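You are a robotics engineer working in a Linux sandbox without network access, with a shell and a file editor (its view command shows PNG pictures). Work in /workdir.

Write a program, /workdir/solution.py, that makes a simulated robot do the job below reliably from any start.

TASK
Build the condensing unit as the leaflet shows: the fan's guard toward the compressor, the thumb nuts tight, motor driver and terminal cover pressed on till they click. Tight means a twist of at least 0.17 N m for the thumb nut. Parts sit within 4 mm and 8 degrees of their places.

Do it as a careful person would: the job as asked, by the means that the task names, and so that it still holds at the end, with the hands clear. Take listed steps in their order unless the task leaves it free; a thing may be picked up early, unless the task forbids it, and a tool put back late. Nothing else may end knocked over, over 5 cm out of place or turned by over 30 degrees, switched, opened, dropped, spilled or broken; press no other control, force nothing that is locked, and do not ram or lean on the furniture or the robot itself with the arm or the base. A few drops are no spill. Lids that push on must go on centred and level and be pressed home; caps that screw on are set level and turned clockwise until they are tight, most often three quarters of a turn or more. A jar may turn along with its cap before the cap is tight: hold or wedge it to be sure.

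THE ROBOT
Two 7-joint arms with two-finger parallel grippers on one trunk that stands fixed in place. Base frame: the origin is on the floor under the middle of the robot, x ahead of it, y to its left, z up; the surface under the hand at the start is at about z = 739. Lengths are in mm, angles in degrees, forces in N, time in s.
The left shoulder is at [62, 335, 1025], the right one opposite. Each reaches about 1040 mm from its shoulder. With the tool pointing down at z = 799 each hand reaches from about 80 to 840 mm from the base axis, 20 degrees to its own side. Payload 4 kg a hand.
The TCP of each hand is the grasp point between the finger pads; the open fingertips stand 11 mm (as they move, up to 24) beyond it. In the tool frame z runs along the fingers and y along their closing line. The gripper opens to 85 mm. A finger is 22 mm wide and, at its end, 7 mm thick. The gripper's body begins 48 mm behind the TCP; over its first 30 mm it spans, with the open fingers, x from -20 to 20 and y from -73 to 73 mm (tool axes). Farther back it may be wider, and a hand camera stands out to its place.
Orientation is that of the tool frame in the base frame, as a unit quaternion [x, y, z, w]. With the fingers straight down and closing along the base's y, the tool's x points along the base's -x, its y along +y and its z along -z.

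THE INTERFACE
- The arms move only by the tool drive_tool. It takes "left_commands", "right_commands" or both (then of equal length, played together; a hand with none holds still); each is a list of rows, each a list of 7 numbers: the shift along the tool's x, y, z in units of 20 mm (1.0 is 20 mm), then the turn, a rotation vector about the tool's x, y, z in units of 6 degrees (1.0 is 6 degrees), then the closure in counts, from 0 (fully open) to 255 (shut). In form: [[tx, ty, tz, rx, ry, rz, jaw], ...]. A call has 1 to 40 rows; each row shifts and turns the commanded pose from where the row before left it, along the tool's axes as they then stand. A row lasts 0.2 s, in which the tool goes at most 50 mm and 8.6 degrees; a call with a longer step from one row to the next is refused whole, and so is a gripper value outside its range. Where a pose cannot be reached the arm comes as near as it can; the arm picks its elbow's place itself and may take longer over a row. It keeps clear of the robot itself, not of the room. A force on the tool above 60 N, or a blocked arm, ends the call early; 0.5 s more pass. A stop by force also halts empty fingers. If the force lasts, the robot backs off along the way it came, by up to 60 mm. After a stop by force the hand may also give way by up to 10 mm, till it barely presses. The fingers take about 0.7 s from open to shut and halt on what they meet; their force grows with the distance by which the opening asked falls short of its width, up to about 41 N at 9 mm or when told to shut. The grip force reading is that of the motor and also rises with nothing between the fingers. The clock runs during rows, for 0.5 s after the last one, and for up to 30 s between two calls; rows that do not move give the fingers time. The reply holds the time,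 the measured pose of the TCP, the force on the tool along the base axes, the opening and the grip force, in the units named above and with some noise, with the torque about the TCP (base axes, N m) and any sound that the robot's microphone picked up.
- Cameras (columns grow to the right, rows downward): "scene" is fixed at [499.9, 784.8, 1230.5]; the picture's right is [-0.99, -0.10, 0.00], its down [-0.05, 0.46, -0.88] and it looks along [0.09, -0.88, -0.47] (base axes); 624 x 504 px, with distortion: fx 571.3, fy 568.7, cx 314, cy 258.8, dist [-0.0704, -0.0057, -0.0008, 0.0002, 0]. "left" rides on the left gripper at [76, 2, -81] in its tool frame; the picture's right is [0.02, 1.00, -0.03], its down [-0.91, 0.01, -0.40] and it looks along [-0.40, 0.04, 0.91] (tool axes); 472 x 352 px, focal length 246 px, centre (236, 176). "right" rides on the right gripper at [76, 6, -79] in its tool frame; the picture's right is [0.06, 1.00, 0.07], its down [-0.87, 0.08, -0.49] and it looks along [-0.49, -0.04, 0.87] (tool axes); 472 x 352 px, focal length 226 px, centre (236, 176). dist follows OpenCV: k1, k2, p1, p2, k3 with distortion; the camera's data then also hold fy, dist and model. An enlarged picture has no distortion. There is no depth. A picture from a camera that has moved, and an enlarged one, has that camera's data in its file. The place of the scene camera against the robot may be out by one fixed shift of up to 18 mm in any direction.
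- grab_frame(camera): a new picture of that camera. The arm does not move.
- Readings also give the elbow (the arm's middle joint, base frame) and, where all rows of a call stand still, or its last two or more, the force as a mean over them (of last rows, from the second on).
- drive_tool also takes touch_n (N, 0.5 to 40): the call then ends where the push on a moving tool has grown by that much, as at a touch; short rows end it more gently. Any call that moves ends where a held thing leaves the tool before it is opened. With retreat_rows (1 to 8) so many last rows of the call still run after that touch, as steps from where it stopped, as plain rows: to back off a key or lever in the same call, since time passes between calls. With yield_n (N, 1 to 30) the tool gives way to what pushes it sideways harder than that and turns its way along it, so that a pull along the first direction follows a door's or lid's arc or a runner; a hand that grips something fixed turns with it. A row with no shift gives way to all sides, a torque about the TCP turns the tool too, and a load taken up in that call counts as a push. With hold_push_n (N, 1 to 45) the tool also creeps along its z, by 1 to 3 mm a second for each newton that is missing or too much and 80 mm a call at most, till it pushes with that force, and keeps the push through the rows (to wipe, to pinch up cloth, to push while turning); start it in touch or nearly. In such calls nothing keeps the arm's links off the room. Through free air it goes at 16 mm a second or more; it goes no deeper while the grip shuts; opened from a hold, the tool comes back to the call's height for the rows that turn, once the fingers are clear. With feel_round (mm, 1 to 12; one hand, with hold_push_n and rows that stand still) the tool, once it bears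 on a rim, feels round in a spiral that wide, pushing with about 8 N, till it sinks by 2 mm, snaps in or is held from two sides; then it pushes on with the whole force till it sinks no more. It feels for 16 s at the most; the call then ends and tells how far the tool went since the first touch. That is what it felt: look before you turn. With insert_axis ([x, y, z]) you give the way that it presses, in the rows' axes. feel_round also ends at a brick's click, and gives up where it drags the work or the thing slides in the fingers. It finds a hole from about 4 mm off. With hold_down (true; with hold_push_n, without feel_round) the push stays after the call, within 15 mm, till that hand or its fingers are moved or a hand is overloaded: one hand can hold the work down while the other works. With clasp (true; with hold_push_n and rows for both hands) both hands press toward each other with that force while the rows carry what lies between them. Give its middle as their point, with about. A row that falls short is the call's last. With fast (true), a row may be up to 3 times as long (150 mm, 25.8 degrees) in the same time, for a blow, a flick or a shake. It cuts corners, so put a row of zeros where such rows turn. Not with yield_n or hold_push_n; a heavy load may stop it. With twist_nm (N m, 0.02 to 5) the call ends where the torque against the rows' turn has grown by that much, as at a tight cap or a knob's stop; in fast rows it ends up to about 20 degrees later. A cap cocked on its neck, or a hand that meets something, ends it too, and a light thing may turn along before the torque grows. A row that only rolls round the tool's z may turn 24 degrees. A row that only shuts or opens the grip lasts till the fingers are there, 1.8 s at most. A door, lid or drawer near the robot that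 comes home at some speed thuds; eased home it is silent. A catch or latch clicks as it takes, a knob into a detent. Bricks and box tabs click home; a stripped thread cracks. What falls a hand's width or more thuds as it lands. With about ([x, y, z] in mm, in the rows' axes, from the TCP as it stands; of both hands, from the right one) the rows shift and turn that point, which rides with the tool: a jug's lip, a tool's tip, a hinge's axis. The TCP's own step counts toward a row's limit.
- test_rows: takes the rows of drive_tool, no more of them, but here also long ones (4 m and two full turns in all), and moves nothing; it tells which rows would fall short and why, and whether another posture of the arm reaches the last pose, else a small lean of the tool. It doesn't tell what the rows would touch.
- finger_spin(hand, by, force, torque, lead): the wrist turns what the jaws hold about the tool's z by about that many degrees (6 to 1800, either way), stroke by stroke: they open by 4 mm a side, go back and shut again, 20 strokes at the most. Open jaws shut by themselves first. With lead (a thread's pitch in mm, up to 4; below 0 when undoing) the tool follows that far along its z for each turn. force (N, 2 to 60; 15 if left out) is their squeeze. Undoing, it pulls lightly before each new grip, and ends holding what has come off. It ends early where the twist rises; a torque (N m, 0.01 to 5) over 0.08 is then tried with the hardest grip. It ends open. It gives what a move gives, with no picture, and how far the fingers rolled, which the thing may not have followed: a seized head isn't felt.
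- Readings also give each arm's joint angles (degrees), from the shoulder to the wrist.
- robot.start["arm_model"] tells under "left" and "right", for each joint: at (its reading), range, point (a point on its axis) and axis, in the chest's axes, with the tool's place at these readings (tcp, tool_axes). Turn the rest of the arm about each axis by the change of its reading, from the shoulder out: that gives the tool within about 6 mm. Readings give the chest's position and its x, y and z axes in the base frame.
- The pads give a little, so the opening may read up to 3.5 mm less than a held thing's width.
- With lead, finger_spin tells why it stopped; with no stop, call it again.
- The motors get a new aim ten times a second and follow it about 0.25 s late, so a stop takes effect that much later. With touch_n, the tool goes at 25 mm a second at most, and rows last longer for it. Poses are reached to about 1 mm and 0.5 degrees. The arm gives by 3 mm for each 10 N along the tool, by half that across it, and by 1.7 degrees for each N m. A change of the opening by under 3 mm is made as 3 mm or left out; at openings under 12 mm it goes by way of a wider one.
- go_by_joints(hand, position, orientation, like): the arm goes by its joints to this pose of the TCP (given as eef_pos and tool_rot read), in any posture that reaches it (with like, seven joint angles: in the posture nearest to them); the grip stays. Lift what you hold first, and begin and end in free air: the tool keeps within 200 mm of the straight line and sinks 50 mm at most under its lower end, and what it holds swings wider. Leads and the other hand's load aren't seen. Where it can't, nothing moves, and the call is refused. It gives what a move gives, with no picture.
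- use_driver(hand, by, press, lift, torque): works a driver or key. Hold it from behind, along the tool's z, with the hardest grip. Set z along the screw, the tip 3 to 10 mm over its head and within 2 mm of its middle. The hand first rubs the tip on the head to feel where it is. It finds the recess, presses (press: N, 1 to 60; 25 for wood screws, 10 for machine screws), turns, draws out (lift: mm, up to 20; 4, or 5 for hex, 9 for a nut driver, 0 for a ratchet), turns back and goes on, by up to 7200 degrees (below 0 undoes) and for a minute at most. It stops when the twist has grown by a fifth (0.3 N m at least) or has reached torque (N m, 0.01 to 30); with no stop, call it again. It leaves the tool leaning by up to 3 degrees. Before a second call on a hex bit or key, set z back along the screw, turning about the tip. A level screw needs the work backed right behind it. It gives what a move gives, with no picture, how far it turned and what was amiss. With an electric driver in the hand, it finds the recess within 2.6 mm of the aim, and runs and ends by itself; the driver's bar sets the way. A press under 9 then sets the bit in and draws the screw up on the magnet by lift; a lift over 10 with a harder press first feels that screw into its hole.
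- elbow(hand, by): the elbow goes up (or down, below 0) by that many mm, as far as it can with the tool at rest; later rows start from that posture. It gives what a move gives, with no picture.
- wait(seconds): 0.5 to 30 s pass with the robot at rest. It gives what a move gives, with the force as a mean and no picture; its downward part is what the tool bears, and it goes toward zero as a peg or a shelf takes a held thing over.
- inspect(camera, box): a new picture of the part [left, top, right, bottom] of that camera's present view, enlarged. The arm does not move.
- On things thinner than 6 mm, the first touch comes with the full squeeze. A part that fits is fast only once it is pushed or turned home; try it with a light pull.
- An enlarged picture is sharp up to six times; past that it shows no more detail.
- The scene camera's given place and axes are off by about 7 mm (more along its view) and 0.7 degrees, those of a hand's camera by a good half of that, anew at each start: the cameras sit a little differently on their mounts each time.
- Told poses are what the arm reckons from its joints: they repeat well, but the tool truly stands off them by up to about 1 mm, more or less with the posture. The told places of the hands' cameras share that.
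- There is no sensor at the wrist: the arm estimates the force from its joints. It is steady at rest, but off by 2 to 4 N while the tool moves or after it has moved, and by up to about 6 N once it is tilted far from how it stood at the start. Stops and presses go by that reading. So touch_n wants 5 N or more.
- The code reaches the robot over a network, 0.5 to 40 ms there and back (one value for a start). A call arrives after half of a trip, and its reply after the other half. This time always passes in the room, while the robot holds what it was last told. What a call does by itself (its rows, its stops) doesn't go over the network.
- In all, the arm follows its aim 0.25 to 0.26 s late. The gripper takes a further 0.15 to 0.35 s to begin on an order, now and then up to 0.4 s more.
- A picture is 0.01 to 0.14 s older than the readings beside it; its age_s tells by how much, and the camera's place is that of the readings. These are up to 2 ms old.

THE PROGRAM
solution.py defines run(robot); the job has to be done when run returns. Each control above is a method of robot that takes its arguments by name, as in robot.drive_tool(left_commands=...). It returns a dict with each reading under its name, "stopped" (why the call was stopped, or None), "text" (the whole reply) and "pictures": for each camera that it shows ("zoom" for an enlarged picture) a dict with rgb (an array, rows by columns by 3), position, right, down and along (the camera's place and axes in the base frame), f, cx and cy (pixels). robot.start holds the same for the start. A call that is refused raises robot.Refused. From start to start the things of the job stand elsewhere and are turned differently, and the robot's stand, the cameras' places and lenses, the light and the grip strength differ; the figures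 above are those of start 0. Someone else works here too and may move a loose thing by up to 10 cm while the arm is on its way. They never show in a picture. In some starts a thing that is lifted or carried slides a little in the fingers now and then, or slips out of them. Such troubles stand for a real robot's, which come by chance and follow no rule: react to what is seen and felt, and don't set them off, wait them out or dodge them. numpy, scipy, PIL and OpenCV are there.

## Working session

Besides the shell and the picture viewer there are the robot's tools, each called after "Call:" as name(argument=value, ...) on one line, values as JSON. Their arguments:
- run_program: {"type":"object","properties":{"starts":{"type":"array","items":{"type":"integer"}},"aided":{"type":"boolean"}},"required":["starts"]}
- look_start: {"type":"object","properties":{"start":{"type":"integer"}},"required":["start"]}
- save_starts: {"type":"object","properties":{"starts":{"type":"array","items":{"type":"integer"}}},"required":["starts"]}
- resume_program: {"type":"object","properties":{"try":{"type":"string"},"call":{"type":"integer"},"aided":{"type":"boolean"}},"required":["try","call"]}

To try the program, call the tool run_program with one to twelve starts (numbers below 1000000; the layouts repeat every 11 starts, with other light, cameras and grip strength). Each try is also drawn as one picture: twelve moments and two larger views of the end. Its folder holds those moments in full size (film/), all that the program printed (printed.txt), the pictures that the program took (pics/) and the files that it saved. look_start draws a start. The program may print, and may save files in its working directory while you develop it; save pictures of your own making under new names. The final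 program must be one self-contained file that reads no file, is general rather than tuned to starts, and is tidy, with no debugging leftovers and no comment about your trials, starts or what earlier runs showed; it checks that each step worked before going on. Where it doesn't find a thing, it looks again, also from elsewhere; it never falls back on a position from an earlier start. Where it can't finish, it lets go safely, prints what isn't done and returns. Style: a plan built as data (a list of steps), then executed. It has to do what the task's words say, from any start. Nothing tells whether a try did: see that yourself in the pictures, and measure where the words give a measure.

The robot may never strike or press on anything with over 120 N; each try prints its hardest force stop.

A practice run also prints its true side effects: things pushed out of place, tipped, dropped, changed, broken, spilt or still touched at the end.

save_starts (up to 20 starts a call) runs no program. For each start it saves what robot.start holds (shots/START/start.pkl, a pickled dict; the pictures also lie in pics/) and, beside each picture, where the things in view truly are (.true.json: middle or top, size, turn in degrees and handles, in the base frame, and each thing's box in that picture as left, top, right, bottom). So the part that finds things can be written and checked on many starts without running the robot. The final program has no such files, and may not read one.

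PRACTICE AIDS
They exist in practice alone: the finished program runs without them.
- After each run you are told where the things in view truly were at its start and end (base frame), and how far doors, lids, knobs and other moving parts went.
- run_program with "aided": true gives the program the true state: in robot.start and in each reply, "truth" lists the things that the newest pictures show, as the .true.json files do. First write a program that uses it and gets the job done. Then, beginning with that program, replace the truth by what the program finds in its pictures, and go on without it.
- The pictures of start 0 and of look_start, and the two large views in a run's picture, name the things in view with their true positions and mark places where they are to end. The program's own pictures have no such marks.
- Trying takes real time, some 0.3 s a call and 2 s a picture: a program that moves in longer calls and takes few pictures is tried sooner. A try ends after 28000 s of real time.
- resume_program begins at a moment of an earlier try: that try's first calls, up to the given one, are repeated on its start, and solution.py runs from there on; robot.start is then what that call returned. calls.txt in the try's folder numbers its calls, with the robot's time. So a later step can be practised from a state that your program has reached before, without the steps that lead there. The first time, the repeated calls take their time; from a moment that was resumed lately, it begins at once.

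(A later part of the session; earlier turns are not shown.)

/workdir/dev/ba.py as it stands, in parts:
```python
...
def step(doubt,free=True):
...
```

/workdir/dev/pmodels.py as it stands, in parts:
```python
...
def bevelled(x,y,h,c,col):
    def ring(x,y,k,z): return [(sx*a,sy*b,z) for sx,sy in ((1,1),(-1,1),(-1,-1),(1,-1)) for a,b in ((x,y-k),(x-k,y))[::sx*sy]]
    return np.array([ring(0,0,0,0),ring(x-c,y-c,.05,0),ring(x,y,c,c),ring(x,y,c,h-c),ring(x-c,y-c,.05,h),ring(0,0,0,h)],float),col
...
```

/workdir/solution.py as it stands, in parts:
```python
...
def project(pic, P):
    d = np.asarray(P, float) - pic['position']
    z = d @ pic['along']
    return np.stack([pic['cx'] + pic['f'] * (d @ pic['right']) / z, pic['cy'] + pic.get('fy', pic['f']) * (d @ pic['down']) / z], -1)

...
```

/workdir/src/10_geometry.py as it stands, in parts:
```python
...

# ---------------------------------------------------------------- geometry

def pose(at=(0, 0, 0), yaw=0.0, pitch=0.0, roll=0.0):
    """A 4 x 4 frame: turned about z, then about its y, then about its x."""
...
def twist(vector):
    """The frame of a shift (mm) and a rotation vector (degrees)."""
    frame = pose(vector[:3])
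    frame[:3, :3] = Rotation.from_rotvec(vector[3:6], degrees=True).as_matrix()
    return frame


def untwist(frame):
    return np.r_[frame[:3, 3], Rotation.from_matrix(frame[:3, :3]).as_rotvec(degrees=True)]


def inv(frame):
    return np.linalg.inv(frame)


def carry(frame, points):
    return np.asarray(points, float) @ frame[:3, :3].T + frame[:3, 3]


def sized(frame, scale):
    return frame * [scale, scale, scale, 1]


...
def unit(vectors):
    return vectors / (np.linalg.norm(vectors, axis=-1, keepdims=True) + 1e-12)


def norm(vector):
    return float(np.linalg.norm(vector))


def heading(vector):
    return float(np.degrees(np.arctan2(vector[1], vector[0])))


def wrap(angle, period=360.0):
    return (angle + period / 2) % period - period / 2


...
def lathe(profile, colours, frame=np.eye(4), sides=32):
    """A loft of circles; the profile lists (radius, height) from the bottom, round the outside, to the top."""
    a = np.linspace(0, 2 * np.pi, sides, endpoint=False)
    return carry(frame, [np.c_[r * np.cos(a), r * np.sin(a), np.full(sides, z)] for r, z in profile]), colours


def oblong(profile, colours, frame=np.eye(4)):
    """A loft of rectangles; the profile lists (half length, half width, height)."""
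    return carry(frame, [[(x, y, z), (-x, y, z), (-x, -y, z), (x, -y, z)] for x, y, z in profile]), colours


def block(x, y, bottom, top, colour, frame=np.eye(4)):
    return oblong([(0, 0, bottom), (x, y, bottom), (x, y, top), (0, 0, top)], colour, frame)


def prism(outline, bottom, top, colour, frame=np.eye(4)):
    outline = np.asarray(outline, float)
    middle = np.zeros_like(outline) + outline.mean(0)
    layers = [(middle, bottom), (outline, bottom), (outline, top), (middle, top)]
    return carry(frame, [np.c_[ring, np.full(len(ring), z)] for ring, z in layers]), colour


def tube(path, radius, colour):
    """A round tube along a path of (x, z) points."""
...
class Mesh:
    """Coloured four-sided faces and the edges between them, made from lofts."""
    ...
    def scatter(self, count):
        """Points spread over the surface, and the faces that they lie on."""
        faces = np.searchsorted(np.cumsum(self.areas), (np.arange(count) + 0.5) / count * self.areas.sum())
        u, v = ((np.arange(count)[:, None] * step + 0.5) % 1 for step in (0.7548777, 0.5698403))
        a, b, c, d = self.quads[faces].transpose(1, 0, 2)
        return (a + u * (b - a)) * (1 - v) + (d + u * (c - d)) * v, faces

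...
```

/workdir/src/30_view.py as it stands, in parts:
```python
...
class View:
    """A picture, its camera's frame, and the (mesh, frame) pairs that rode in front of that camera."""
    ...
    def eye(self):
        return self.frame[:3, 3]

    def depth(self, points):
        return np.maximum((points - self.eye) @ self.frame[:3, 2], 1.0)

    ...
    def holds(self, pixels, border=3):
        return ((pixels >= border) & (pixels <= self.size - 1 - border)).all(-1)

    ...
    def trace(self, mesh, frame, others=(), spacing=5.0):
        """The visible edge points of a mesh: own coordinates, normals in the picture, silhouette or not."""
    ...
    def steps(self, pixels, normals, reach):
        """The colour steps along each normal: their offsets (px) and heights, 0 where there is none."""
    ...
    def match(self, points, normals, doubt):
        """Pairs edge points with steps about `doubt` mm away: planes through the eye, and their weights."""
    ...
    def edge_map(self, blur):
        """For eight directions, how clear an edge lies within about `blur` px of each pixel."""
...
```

```bash
cd /workdir; cat > src/00_head.py <<'E'
"""Builds the condensing unit of the leaflet with two arms and their hand cameras.

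Every part has a mesh, which is fitted to the edges in enlarged pictures: on the bench, in the hand and in its seat.
PLAN lists the steps; each one is checked by sight, touch or sound before the next begins.
Lengths are in mm and angles in degrees. Meshes and seats are drawn at one nominal size and scaled to what is seen.
"""
import itertools
from dataclasses import dataclass
from functools import lru_cache

import cv2
import numpy as np
from scipy.spatial import cKDTree
from scipy.spatial.transform import Rotation

UP = np.array([0.0, 0.0, 1.0])


class Trouble(Exception):
    """A step did not go as it should."""
E
python3 - <<'E'
s=open('/workdir/src/10_geometry.py').read()
s=s[s.index('\n\n# ------'):]
s=s.replace('''def prism(''','''def bevelled(x, y, top, bevel, colour):
    def ring(a, b, cut, z):
        return [(sx * u, sy * v, z) for sx, sy in ((1, 1), (-1, 1), (-1, -1), (1, -1))
                for u, v in ((a, b - cut), (a - cut, b))[::sx * sy]]

    face = (x - bevel, y - bevel, 0.05)
    return np.array([ring(0, 0, 0, 0), ring(*face, 0), ring(x, y, bevel, bevel), ring(x, y, bevel, top - bevel),
                     ring(*face, top), ring(0, 0, 0, top)], float), colour


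def prism(''')
open('/workdir/src/10_geometry.py','w').write(s)
E
cat > src/20_models.py <<'E'


# ---------------------------------------------------------------- the parts and the hand

COMPRESSOR_SEAT = pose((78, 18, 28))
FEET = [pose(yaw=angle) @ pose((62, 0, 0)) for angle in (120, 0, 240)]
STUDS = [(COMPRESSOR_SEAT @ foot)[:2, 3] for foot in FEET]
SLOT = pose((-75, 20, 0))
RING = pose((-22, -68, 0))


def port(x, y, top, neck):
    return lathe([(5, top - 12 - neck), (5, top - 14), (7.6, top - 12), (7.6, top), (5.7, top), (4.5, top - 1.3),
                  (4.5, top - 10), (0, top - 10)], "copper", pose((x, y, 0)), 24)


def pan_mesh():
    def cup(bore, frame):
        return lathe([(bore + 3, 12), (bore + 3, 32), (bore + 1.3, 32), (bore, 29), (bore, 12), (bore - 1, 12)],
                     "grey", frame)

    def walls(x, y, top, colour, frame):
        shape = [(4, 12), (3, 12), (3, top - 0.3), (1.5, top), (0, top - 3), (0, 12), (-1, 12)]
        return oblong([(x + out, y + out, z) for out, z in shape], colour, frame)

    studs = [lathe([(3.95, 12), (3.95, 41.4), (2.75, 43), (0, 43)], "grey", pose((x, y, 0)), 16) for x, y in STUDS]
    return Mesh(bevelled(160, 100, 12, 2.6, "white"), *studs,
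                cup(11.7, pose((-109, 80, 0))), cup(11.7, pose((-109, -40, 0))), cup(20.8, RING),
                walls(13.3, 46.8, 30, "grey", SLOT), walls(35.5, 13.5, 20, "black", pose((112, -76, 0))),
                block(40, 8, 11, 12.1, "blue", pose((-100, -86, 0))))


def compressor_mesh():
    eyes = [lathe([(4.5, 0), (11.7, 0), (11.7, 4), (4.5, 4), (4.5, 0), (5, 0)], "black", foot, 24) for foot in FEET]
    legs = [prism([(-47, -19.1), (-5.5, -10.1), (-5.5, 10.1), (-47, 19.1)], 0, 4, "black", foot) for foot in FEET]
    return Mesh(*eyes, *legs, port(-16, 8, 114, 22),
                lathe([(0, 2), (27.9, 2), (27.9, 67), (28.4, 68.3), (28.4, 73), (25, 82), (0, 83)], "black"),
                lathe([(9, 80), (9, 91.2), (8, 92.2), (0, 92.2)], "yellow", pose((11, -6, 0))),
                lathe([(0, 18), (4, 18), (11.3, 24), (11.3, 66), (4, 72), (4, 82), (5, 82), (5, 87.3), (4, 88.3),
                       (0, 88.3)], "black black black black copper blue", pose((20, 34.6, 0)), 24))


def driver_mesh():
    fins = [block(0.7, 12, 37, 50, "grey", pose((x, 0, 0))) for x in np.linspace(-32.3, 32.3, 12)]
    return Mesh(bevelled(35, 13, 34, 2, "blue"), block(33, 12, 34, 37, "grey"),
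                block(25, 13.1, 13.8, 27.2, "white"), *fins)


def condenser_mesh():
    headers = [lathe([(0, 0), (11, 0), (11, 116), (7.6, 116), (7.6, 130), (5.7, 130), (4.5, 128.7), (4.5, 120),
                      (0, 120)], "grey grey grey copper", pose((0, y, 0)), 24) for y in (-60, 60)]
    return Mesh(*headers, block(8.9, 55, 24.5, 113.6, "grey"))


def pipe_mesh(span, radius, length, colour):
    bend = [(span / 2 - 16.4 * t * t, 34 - 16.4 * (1 - t) ** 2) for t in np.linspace(0, 1, 7)]
    half = [(span / 2, 0), *bend]
    return Mesh(tube([(-x, z) for x, z in half] + half[::-1], 3.95, "copper"),
                lathe([(3.95, -length - 7), (radius, -length), (radius, length), (3.95, length + 7)], colour,
                      pose((0, 0, 34), pitch=90), 24))


@dataclass(eq=False)
class Kind:
    """A kind of thing, and how it is taken."""
    name: str
    mesh: Mesh
    period: float           # the turn after which it looks the same, 0 if it is round
    width: float = 0        # between the pads
    grip: float = 0         # height of the middle of the grip
    depth: float = 0        # lowest height of the fingertips
    bearings: tuple = (0,)  # where the hand's camera may be, seen from the part
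    leans: tuple = (0,)     # sideways leans of the hand that the grip allows
    pegs: tuple = ((0, 0, 0),)  # the points that have to meet the seat

    def __post_init__(self):
        self.points = self.mesh.scatter(int(min(self.mesh.areas.sum() / 14, 7000)))[0]

    @property
    def turns(self):
        return [pose(yaw=yaw) for yaw in np.arange(0, 360, self.period or 15)]


PAN = Kind("base pan", pan_mesh(), 360)
BOARD = Kind("parts board", Mesh(block(90, 120, 0, 15, "wood")), 180)
MOUNT = Kind("mount", Mesh(lathe([(4.5, 0), (14, 0), (14, 5), (12.5, 8), (14, 11), (14, 16), (4.5, 16), (4.5, 0)],
                                 "black")), 0, width=27, grip=11, depth=3)
NUT = Kind("thumb nut", Mesh(lathe([(4, 0), (7, 0), (7, 5), (11.4, 5), (11.4, 15), (10.4, 16), (4, 16), (4, 0)],
                                   "yellow")), 0, width=23, grip=12, depth=4)
COVER = Kind("terminal cover", Mesh(lathe([(0, 0), (12.65, 0), (12.65, 16.8), (11.45, 18), (0, 18)], "yellow")), 0,
             width=25.3, grip=13, depth=6)
COMPRESSOR = Kind("compressor", compressor_mesh(), 360, width=56, grip=66, depth=52,
                  bearings=(15, 30, 45, 60, 75, 90, 105, 195, 210, 225, 240, 255, 270, 285),
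                  pegs=tuple(foot[:3, 3] for foot in FEET))
DRIVER = Kind("motor driver", driver_mesh(), 180, width=26, grip=30, depth=16, pegs=((-35, 0, 0), (35, 0, 0)))
FAN = Kind("fan", Mesh(block(12.5, 46, 0, 92, "black")), 360, width=25, grip=78, depth=60, bearings=(90, 270),
           pegs=((0, -46, 0), (0, 46, 0)))
RECEIVER = Kind("receiver", Mesh(lathe([(0, 0), (20, 0), (20, 89), (16, 100), (5, 106)], "red"), port(0, 0, 130, 12)),
                0, width=40, grip=84, depth=72)
CONDENSER = Kind("condenser", condenser_mesh(), 180, width=18, grip=107, depth=95, bearings=(90,),
                 pegs=((0, -60, 0), (0, 60, 0)))
LIQUID_PIPE = Kind("liquid pipe", pipe_mesh(91.4, 10.9, 20, "black"), 180, width=21, grip=34, depth=20,
                   leans=(0, -12, 12, -24, 24), pegs=((-45.7, 0, 0), (45.7, 0, 0)))
DISCHARGE_PIPE = Kind("discharge pipe", pipe_mesh(179.3, 8.9, 28, "copper"), 180, width=17.5, grip=34, depth=20,
                      leans=(0, -12, 12, -24, 24), pegs=((-89.65, 0, 0), (89.65, 0, 0)))

WIDE = 85.0


def fingertip(gap):
    """How far the fingertips stand beyond the TCP; they swing on links."""
    return np.sqrt(57.5 ** 2 - (gap / 2 - 5.5) ** 2) - 32.8


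def pads_mesh(gap):
    tip, arc = fingertip(gap), np.radians(np.linspace(0, 90, 5))
    half = [(11, tip - 37.5), *zip(6.1 + 4.9 * np.cos(arc), tip - 4.9 + 4.9 * np.sin(arc))]
    outline = half + [(-x, z) for x, z in half[::-1]]
    rings = [np.array([(x, -gap / 2 - y, z) for x, z in outline]) for y in (0.1, 2.05, 6.7)]
    rings = [0 * rings[0] + rings[0].mean(0), *rings, 0 * rings[-1] + rings[-1].mean(0)]
    return Mesh(*[(carry(pose(yaw=yaw), rings), "black black grey") for yaw in (0, 180)])


@lru_cache(maxsize=None)
def fingers_mesh(gap, pads=True):
    """What the fingers hide from the hand's camera."""
    tip, y, lofts = fingertip(gap), gap / 2, []
    for side in (pose(), pose(yaw=180)):
        links = [(y + 1, tip - 40), (5, -85), (75, -90), (y + 33, tip - 46), (y + 10, tip - 37)]
        lofts += [block(8, 4, tip - 45, tip - 5, "black", side @ pose((0, y + 10.6, 0))),
                  prism(links, -16, 16, "black", side @ pose(yaw=90, roll=90))]
        if pads:
            lofts.append(block(12, 4.2, tip - 38, tip + 0.8, "black", side @ pose((0, y + 3.4, 0))))
    return Mesh(*lofts)


def hand_boxes(gap):
    """Boxes round the half of the hand with y above 0, as their low and high corners."""
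    tip, y = fingertip(gap), gap / 2
    return np.array([[(-11, y, tip - 38), (11, y + 7, tip + 1)],
                     [(-7, y + 7, tip - 38), (7, y + 14, tip - 5)],
                     [(-14, y + 1, tip - 50), (14, y + 16, tip - 37)],
                     [(-15, y, tip - 60), (15, y + 33, tip - 43)],
                     [(-18, y / 2 + 4, -60), (18, y / 2 + 50, tip - 60)],
                     [(-20, 0, -95), (20, 30, -48)],
                     [(-16, 0, -95), (16, y / 4 + 63, -58)],
                     [(-56, 0, -122), (0, 22, -82)],
                     [(30, 0, -128), (106, 21, -76)],
                     [(0, 0, -170), (74, 48, -140)],
                     [(-42, 0, -330), (42, 42, -95)]]).transpose(1, 0, 2)


def hand_clearance(tool, gap, points):
    """The least distance from the hand to any of the points, up to 40 mm."""
    local = carry(inv(tool), points)
    local[:, 1] = np.abs(local[:, 1])
    local = local[(local[:, 2] < 65) & (local[:, 1] < 115) & (np.abs(local[:, 0] - 25) < 120), None]
    low, high = hand_boxes(gap)
    outside = np.maximum(np.maximum(low - local, local - high), 0)
    return float(np.sqrt((outside ** 2).sum(2).min(initial=1600)))
E
cat > src/35_fit.py <<'E'


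def seek(mesh, frames, views, others, radius, step):
    """Slides the mesh over the level from each frame; gives (score, frame) for each, the best first."""
    line = np.arange(-np.ceil(radius / step), np.ceil(radius / step) + 1) * step
    shifts = np.array([(x, y, 0) for x in line for y in line if np.hypot(x, y) <= radius + step])
    found = []
    for frame in frames:
        scores, weight = np.zeros(len(shifts)), 20.0
        for view in views:
            blur = step * view.f / view.depth(carry(frame, mesh.middle))
            local, normals, rim = view.trace(mesh, frame, others, 6)
            pixels = np.rint(view.project(carry(frame, local) + shifts[:, None])).astype(int)
            u, v = np.clip(pixels, 0, view.size - 1).transpose(2, 0, 1)
            ways = np.rint(np.arctan2(normals[:, 1], normals[:, 0]) * 8 / np.pi).astype(int) % 8
            weights = np.where(rim, 1, 0.5)
            scores += (view.edge_map(blur)[ways, v, u] * view.holds(pixels)) @ weights
            weight += weights.sum()
        found.append((scores.max() / weight, pose(shifts[scores.argmax()]) @ frame))
    return sorted(found, key=lambda pair: -pair[0])


def fit(mesh, frame, views, others, slack, doubts=(1.5, 1, 0.6, 0.4, 0.3), pivot=None):
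    """Moves a mesh onto the edges in the views.

    slack is how far it is likely to be off in shift (3), turn (3) and size (percent), in the pivot's frame.
    """
    pivot = pose(frame[:3, 3]) if pivot is None else pivot
    stiffness = np.diag(1 / np.maximum(slack, 1e-3) ** 2)
    rest, moved = inv(pivot) @ frame, np.zeros(7)
    for doubt in doubts:
        traces = [(view, *view.trace(mesh, frame, others)) for view in views]
        for _ in range(2):
            normal, pull = stiffness.copy(), stiffness @ moved
            for view, local, normals, rim in traces:
                if len(local):
                    points = carry(frame, local)
                    planes, trust = view.match(points, normals, doubt)
                    misses = ((points - view.eye) * planes).sum(1)
                    noise = np.hypot(0.5 * view.depth(points) / view.f, 0.08)
                    weights = trust * np.where(rim, 0.2, 0.1) / noise ** 2
                    weights /= (1 + (misses / np.maximum(1.5 * noise, doubt / 1.5)) ** 2) ** 2
                    planes, arms = planes @ pivot[:3, :3], carry(inv(pivot), points) - moved[:3]
                    slopes = np.c_[planes, np.radians(np.cross(arms, planes)), (arms * planes).sum(1) / 100]
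                    normal += slopes.T @ (slopes * weights[:, None])
                    pull += slopes.T @ (misses * weights)
            moved -= np.linalg.solve(normal, pull)
            frame = pivot @ sized(twist(moved), 1 + moved[6] / 100) @ rest
    return frame


def support(mesh, frame, views, others):
    """The share of the mesh's visible edges that the views show where they should be."""
    hits, total = 0.0, 5.0
    for view in views:
        local, normals, rim = view.trace(mesh, frame, others, 4)
        if len(local):
            points = carry(frame, local)
            offsets, heights = view.steps(view.project(points), normals, 5)
            near = np.abs(offsets) < 0.6 + 0.3 * (view.f / view.depth(points))[:, None]
            weights = np.where(rim, 1, 0.4)
            hits += weights @ (near & (heights > 11)).any(1)
            total += weights.sum()
    return hits / total


def scale_of(frame):
    return norm(frame[:3, 0])


def rigid(frame):
    return sized(frame, 1 / scale_of(frame))
E
cat > src/40_arm.py <<'E'


# ---------------------------------------------------------------- an arm

def pointing(at, bearing, tilt=0.0, lean=0.0):
    """The tool pointing down with its camera toward the bearing; tilt swings the fingers that way too."""
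    return pose(at, bearing, roll=lean) @ pose(pitch=-tilt, roll=180)


class Arm:
    """One arm with its gripper and its camera."""

    def __init__(self, robot, name):
        self.robot, self.name = robot, name
        self.side = 1 if name == "left" else -1
        model = robot.start["arm_model"][name]
        joints = np.array([*model["point"], model["tcp"]])
        self.shoulder = np.r_[joints[0, :2], joints[1, 2]] + robot.start["chest position"]
        self.upper, self.fore, self.hand = (norm(joints[k + 2] - joints[k]) for k in (1, 3, 5))
        self.longest = self.upper + self.fore - 9
        self.home = pointing(self.shoulder + (330, 130 * self.side, 0), 20 * self.side)
        self.opening = WIDE
        self.load = None
        self.note(robot.start)
        picture = self.robot.grab_frame(camera=name)["pictures"][name]
        self.lens = View(picture)
        self.mount = inv(self.tool) @ self.lens.frame
        self.correction = np.eye(4)

    def note(self, reply):
        self.reply = reply
        self.tool = pose(reply[self.name + "_eef_pos"])
        self.tool[:3, :3] = Rotation.from_quat(reply[self.name + "_tool_rot"]).as_matrix()
        self.gap = reply[self.name + "_finger_gap"]
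        self.force = np.array(reply[self.name + "_ft_force"])
        self.torque = np.array(reply[self.name + "_wrist_torque"])
        return reply

    def wrist(self, tools):
        return tools[..., :3, 3] - self.hand * tools[..., :3, 2] - self.shoulder

    def posture(self, tools):
        """The joint angles that give these tool frames with the elbow up."""
        tools = np.reshape(tools, (-1, 4, 4))
        wrist = self.wrist(tools)
        span = np.linalg.norm(wrist, axis=1)
        bend = np.arccos(np.clip((span ** 2 - self.upper ** 2 - self.fore ** 2) / (2 * self.upper * self.fore), -1, 1))
        turn = np.arctan2(wrist[:, 1], wrist[:, 0])
        dip = np.arccos(wrist[:, 2] / span) - np.arctan2(np.sin(bend), self.upper / self.fore + np.cos(bend))
        m = Rotation.from_euler("ZY", np.c_[turn, dip + bend]).inv().as_matrix() @ tools[:, :3, :3]
        angles = np.c_[-turn, dip, 0 * dip, bend, np.arctan2(m[:, 1, 2], m[:, 0, 2]),
                       np.arccos(np.clip(m[:, 2, 2], -1, 1)), np.arctan2(-m[:, 2, 1], m[:, 2, 0])]
        return np.degrees(angles) * self.side ** np.arange(1, 8)

    def strain(self, tools):
        """How awkward each tool frame is: 0 if easy, infinite if out of reach."""
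        _, _, _, bend, swivel, wrist, roll = np.abs(self.posture(tools)).T
        strain = np.maximum(36 - bend, 0) / 6 + np.maximum(25 - wrist, 0) / 6 + (roll / 110) ** 2
        able = (bend > 18) & (bend < 140) & (wrist > 10) & (wrist < 114) & (roll < 160) & (swivel < 120)
        return np.where(able, strain, np.inf)

    def within_reach(self, tool):
        """The tool frame, drawn toward the shoulder if it is too far out."""
        wrist = self.wrist(tool)
        excess = max(norm(wrist[:2]) - np.sqrt(self.longest ** 2 - wrist[2] ** 2) + 1, 0)
        return pose(-excess * unit(wrist * (1, 1, 0))) @ tool

    def swing(self, start, goal):
        """Tool frames from start to goal; the wrist goes straight and rolls the way that its range allows."""
        ends = [self.wrist(start), self.wrist(goal)]
        bearings = [heading(tool[:3, 0]) for tool in (start, goal)]
        first, last = (heading(end) + wrap(bearing - heading(end)) for end, bearing in zip(ends, bearings))
        base = pose(yaw=-first) @ start
        tilting = untwist(inv(base) @ pose(yaw=-last) @ goal) * (0, 0, 0, 1, 1, 1)
        count = int(norm(ends[1] - ends[0]) / 35 + (abs(last - first) + norm(tilting)) / 8) + 1
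        tools = []
        for t in np.linspace(0, 1, count + 1)[1:]:
            tool = pose(yaw=first + t * (last - first)) @ base @ twist(t * tilting)
            tool[:3, 3] = self.shoulder + ends[0] + t * (ends[1] - ends[0]) + self.hand * tool[:3, 2]
            tool[2, 3] = start[2, 3] + t * (goal[2, 3] - start[2, 3])
            tools.append(tool)
        return tools

    def row(self, step=np.zeros(6)):
        return [float(x) for x in (*step[:3] / 20, *step[3:] / 6, np.clip(3 * (WIDE - self.opening), 0, 255))]

    def drive(self, rows, **options):
        for first in range(0, len(rows), 40):
            self.note(self.robot.drive_tool(**{self.name + "_commands": rows[first:first + 40]}, **options))
            if self.reply["stopped"]:
                return False
        return True

    def move(self, *tools, pace=40.0, rest=0, **options):
        """Goes through the tool frames at `pace` mm a row; tells whether it got through without a stop."""
        rows, here = [], self.tool
        for tool in tools:
            whole, start = untwist(inv(here) @ tool), here
            count = int(max(norm(whole[:3]) / pace, norm(whole[3:]) / min(8.3, pace))) + 1
            for k in range(count):
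                there = start @ twist(whole * (k + 1) / count)
                rows.append(self.row(untwist(inv(here) @ there)))
                here = there
        return self.drive(rows + [self.row()] * rest, **options)

    def rest(self, rows=2):
        self.drive([self.row()] * rows)

    def set_opening(self, opening):
        self.opening = float(np.clip(opening, 0, WIDE))
        self.rest(2)

    def unwind(self):
        """Goes home by the joints, which leaves the elbow up and the wrist in the middle of its range."""
        self.note(self.robot.go_by_joints(
            hand=self.name, position=self.home[:3, 3].tolist(), like=self.posture(self.home)[0].tolist(),
            orientation=Rotation.from_matrix(self.home[:3, :3]).as_quat().tolist()))

    def look(self, points=None, margin=8.0, pads=True):
        """A view enlarged round the points, or the camera's whole view."""
        self.lens.frame = self.tool @ self.mount @ self.correction
        size = self.lens.size
        middle = half = size / 2
        if points is not None:
            pixels = self.lens.project(points)
            border = margin * self.lens.f / self.lens.depth(points).mean()
            low, high = np.clip([pixels.min(0) - border, pixels.max(0) + border], 0, size)
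            half = half * max(((high - low) / size).max(), 1 / 6)
            middle = np.clip((low + high) / 2, half, size - half)
        box = np.rint([*middle - half, *middle + half]).astype(int).tolist()
        picture = self.robot.inspect(camera=self.name, box=box)["pictures"]["zoom"]
        return View(picture, self.correction, [(fingers_mesh(round(self.gap), pads), self.tool)])

    def calibrate(self):
        """Finds how the camera really sits on the hand, from where it sees the finger pads."""
        pads, tool = pads_mesh(self.gap), self.tool
        corners = np.array(list(itertools.product((-11, 11), (self.gap / 2, self.gap / 2 + 7), (-27, 12))))
        views = [self.look(carry(tool, corners * (1, side, 1)), 10, pads=False) for side in (-1, 1)]
        camera = views[0].frame
        starts = [camera @ pose(shift) @ inv(camera) @ tool for shift in itertools.product((0, -5, 5), repeat=3)]
        best = (0, tool)
        for start in starts:
            seen = fit(pads, start, views, [], (6, 6, 6, 0.3, 0.3, 0.3, 0), (4, 3, 2, 1.5, 1), camera)
            seen = fit(pads, seen, views, [], (3, 3, 3, 2, 2, 2, 0), (1, 0.5, 0.3, 0.2, 0.1), camera)
            best = max(best, (support(pads, seen, views, []), seen), key=lambda pair: pair[0])
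            if best[0] > 0.85:
                break
        dev("calibration", self.name, best[0], untwist(inv(camera) @ tool @ inv(best[1]) @ camera))  # DEV
        snap("pads", views, [(pads, best[1])])  # DEV
        if best[0] > 0.7:
            self.correction = self.correction @ inv(camera) @ tool @ inv(best[1]) @ camera
        return best[0] > 0.7
E
cat > src/01_dev.py <<'E'
import pickle, os, time  # DEV
np.set_printoptions(precision=2, suppress=True, linewidth=200)  # DEV
COUNT = [0, 0]  # DEV
def dev(*a): print(f"[{COUNT[1]}]", *[round(float(x), 2) if isinstance(x, (float, np.floating)) else x for x in a], flush=True)  # DEV
def snap(tag, views, items, others=()):  # DEV
    if not os.path.exists('printed.txt'): return  # DEV
    os.makedirs('snaps', exist_ok=True); ims = []; COUNT[0] += 1  # DEV
    for v in views:  # DEV
        im = np.clip(255 * (v.rgb[:, :, ::-1] / 255) ** .8, 0, 255).astype(np.uint8).copy()  # DEV
        for mesh, T in items:  # DEV
            loc, n, rim = v.trace(mesh, T, others, 3)  # DEV
            for p, r in zip(np.rint(v.project(carry(T, loc))).astype(int), rim): im[p[1], p[0]] = (255, 0, 255) if r else (0, 220, 0)  # DEV
        cv2.putText(im, f'{COUNT[0]} [{COUNT[1]}] {tag}', (5, 15), 0, .5, (0, 0, 255), 1); ims.append(im)  # DEV
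    cv2.imwrite(f'snaps/{COUNT[0]:03d}_{COUNT[1]}_{tag.replace(" ", "_")}.png', np.hstack(ims))  # DEV
class Spy:  # DEV
    def __init__(s, robot): s.robot = robot; s.start = robot.start; s.Refused = robot.Refused; s.log = open('log.txt', 'w'); s.truth = robot.start.get('truth')  # DEV
    def __getattr__(s, name):  # DEV
        def call(**k):  # DEV
            r = getattr(s.robot, name)(**k); COUNT[1] += 1; s.truth = r.get('truth')  # DEV
            a = k.get('hand') or k.get('camera') or ('left' if 'left_commands' in k else 'right')  # DEV
            extra = [l for l in r['text'].split('\n') if not l.startswith(('left_', 'right_', 'chest', 't:', 'left joints', 'right joints'))]  # DEV
            print(COUNT[1], name, {x: (len(y) if x.endswith('commands') else y) for x, y in k.items()}, *[r.get(x) for x in ('t', a + '_eef_pos', a + '_ft_force', a + '_wrist_torque', a + '_finger_gap', a + '_finger_force', a + '_joint angles') if x in r], extra if name != 'inspect' else '', file=s.log, flush=True)  # DEV
            return r  # DEV
        return call  # DEV
E
cat > dev/build.sh <<'E'
#!/bin/bash
# build.sh [final] [extra file]
cd /workdir
if [ "$1" = final ]; then cat src/*.py | grep -v '# DEV$' > solution.py; else cat src/*.py $1 > solution.py; fi
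python3 -m py_compile solution.py && wc -l solution.py
E
chmod +x dev/build.sh
sed -i "s#^for f in \['src/10_geometry.py'.*#for f in sorted(glob.glob('/workdir/src/*.py')): exec(compile(open(f).read(),f,'exec'))#" dev/lib.py
cat > dev/x_cal.py <<'E'

def run(robot):
    robot = Spy(robot)
    arms = [Arm(robot, n) for n in ('left', 'right')]
    out = []
    for a in arms:
        a.unwind(); a.rest(); t = time.time(); a.calibrate(); dev(time.time() - t)
    for a in arms:
        for bearing in (45, 10, -25):
            b = bearing * a.side
            goal = pointing(a.shoulder + carry(pose(yaw=b), (500, 0, 70)), b, 38)
            a.move(*a.swing(a.tool, goal), rest=2)
            v = a.look(); out.append((a.name, v.frame, v.f, v.centre, v.rgb.astype(np.uint8), a.tool))
            if bearing == 10: a.calibrate()
        a.move(*a.swing(a.tool, a.home))
    pickle.dump(out, open('survey.pkl', 'wb'))
E
dev/build.sh dev/x_cal.py
```

```text
711 solution.py
```

Call:
run_program(starts=[0,9], aided=true)

```text
start 0: the program ran to its end; ended at 45 s after 28 calls; force stops 0; side effects: none; picture: runs/010_start0/film.png
truly, at the start (base frame, mm): compressor mount middle [553.0, -300.0, 746.0], turned -79.0 degrees; compressor mount middle [604.0, -345.0, 746.0], turned -85.0 degrees; compressor mount middle [514.0, -421.0, 746.0], turned -91.0 degrees; small compressor middle [696.0, -388.0, 792.0], turned -118.0 degrees; guarded fan middle [699.0, 115.0, 782.0], turned -120.0 degrees; finned condenser middle [689.0, 255.0, 806.0], turned 88.0 degrees; small receiver middle [751.0, 195.0, 806.0], turned -68.0 degrees; discharge pipe middle [691.0, 315.0, 764.0], turned 178.0 degrees; liquid pipe middle [636.0, 195.0, 765.0], turned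 178.0 degrees; thumb nut middle [481.0, -259.0, 746.0], turned -94.0 degrees; thumb nut middle [607.0, -547.0, 746.0], turned -70.0 degrees; thumb nut middle [555.0, -381.0, 746.0], turned -90.0 degrees; terminal cover middle [498.0, -304.0, 747.0], turned -121.0 degrees; motor driver middle [707.0, -522.0, 762.0], turned -25.0 degrees; base pan middle [742.0, -101.0, 759.0], turned -80.0 degrees; leaflet middle [931.0, -515.0, 863.0], turned -123.0 degrees
truly, at the end (base frame, mm): compressor mount middle [553.0, -300.0, 746.0], turned -79.0 degrees; compressor mount middle [604.0, -345.0, 746.0], turned -85.0 degrees; compressor mount middle [514.0, -421.0, 746.0], turned -91.0 degrees; small compressor middle [696.0, -388.0, 792.0], turned -118.0 degrees; guarded fan middle [699.0, 115.0, 782.0], turned -120.0 degrees; finned condenser middle [689.0, 255.0, 806.0], turned 88.0 degrees; small receiver middle [751.0, 195.0, 806.0], turned -68.0 degrees; discharge pipe middle [691.0, 315.0, 764.0], turned 178.0 degrees; liquid pipe middle [636.0, 195.0, 765.0], turned 178.0 degrees; thumb nut middle [481.0, -259.0, 746.0], turned -94.0 degrees; thumb nut middle [607.0, -547.0, 746.0], turned -70.0 degrees; thumb nut middle [555.0, -381.0, 746.0], turned -90.0 degrees; terminal cover middle [498.0, -304.0, 747.0], turned -121.0 degrees; motor driver middle [707.0, -522.0, 762.0], turned -25.0 degrees
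[6] calibration left 0.9 [-0.84 -0.48  2.67  0.2   0.08 -0.44]
[6] 0.7
[10] calibration right 0.88 [ 2.82 -4.33 -3.19  0.84  0.16  0.33]
[10] 0.87
[16] calibration left 0.95 [ 0.11 -0.22  0.03 -0.14 -0.1   0.02]
[25] calibration right 0.88 [ 0.04  0.11  0.36 -0.06  0.04 -0.14]

start 9: the program ran to its end; ended at 48 s after 28 calls; force stops 0; side effects: none; picture: runs/010_start9/film.png
truly, at the start (base frame, mm): compressor mount middle [484.0, 213.0, 746.0], turned -57.0 degrees; compressor mount middle [588.0, 276.0, 746.0], turned -17.0 degrees; compressor mount middle [544.0, 156.0, 746.0], turned -70.0 degrees; small compressor middle [783.0, 341.0, 795.0], turned -60.0 degrees; guarded fan middle [393.0, 640.0, 784.0], turned -45.0 degrees; finned condenser middle [385.0, 845.0, 809.0], turned 127.0 degrees; small receiver middle [477.0, 836.0, 809.0], turned -141.0 degrees; discharge pipe middle [346.0, 896.0, 765.0], turned -143.0 degrees; liquid pipe middle [380.0, 758.0, 766.0], turned -143.0 degrees; thumb nut middle [695.0, 234.0, 746.0], turned -38.0 degrees; thumb nut middle [605.0, 189.0, 746.0], turned -88.0 degrees; thumb nut middle [606.0, 99.0, 746.0], turned -54.0 degrees; terminal cover middle [652.0, 52.0, 747.0], turned -37.0 degrees; motor driver middle [883.0, 279.0, 763.0], turned 27.0 degrees; base pan middle [523.0, 436.0, 759.0], turned -13.0 degrees; parts board middle [387.0, 841.0, 745.0], turned -53.0 degrees
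truly, at the end (base frame, mm): compressor mount middle [484.0, 213.0, 746.0], turned -57.0 degrees; compressor mount middle [588.0, 276.0, 746.0], turned -17.0 degrees; compressor mount middle [544.0, 156.0, 746.0], turned -70.0 degrees; small compressor middle [783.0, 341.0, 795.0], turned -60.0 degrees; guarded fan middle [393.0, 640.0, 784.0], turned -45.0 degrees; finned condenser middle [385.0, 845.0, 809.0], turned 127.0 degrees; small receiver middle [477.0, 836.0, 809.0], turned -141.0 degrees; discharge pipe middle [346.0, 896.0, 765.0], turned -143.0 degrees; liquid pipe middle [380.0, 758.0, 766.0], turned -143.0 degrees; thumb nut middle [695.0, 234.0, 746.0], turned -38.0 degrees; thumb nut middle [605.0, 189.0, 746.0], turned -88.0 degrees; thumb nut middle [606.0, 99.0, 746.0], turned -54.0 degrees; terminal cover middle [652.0, 52.0, 747.0], turned -37.0 degrees; motor driver middle [883.0, 279.0, 763.0], turned 27.0 degrees; base pan middle [523.0, 436.0, 759.0], turned -13.0 degrees
[6] calibration left 0.86 [-2.69 -0.14 -7.09 -0.32 -0.15 -0.04]
[6] 0.87
[10] calibration right 0.73 [ 3.18 -0.7  -1.76  0.15  0.18 -0.19]
[10] 2.82
[16] calibration left 0.92 [ 0.04  0.26  0.04  0.02 -0.04 -0.09]
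[25] calibration right 0.91 [-0.36  0.13  0.14 -0.04  0.21 -0.  ]
```

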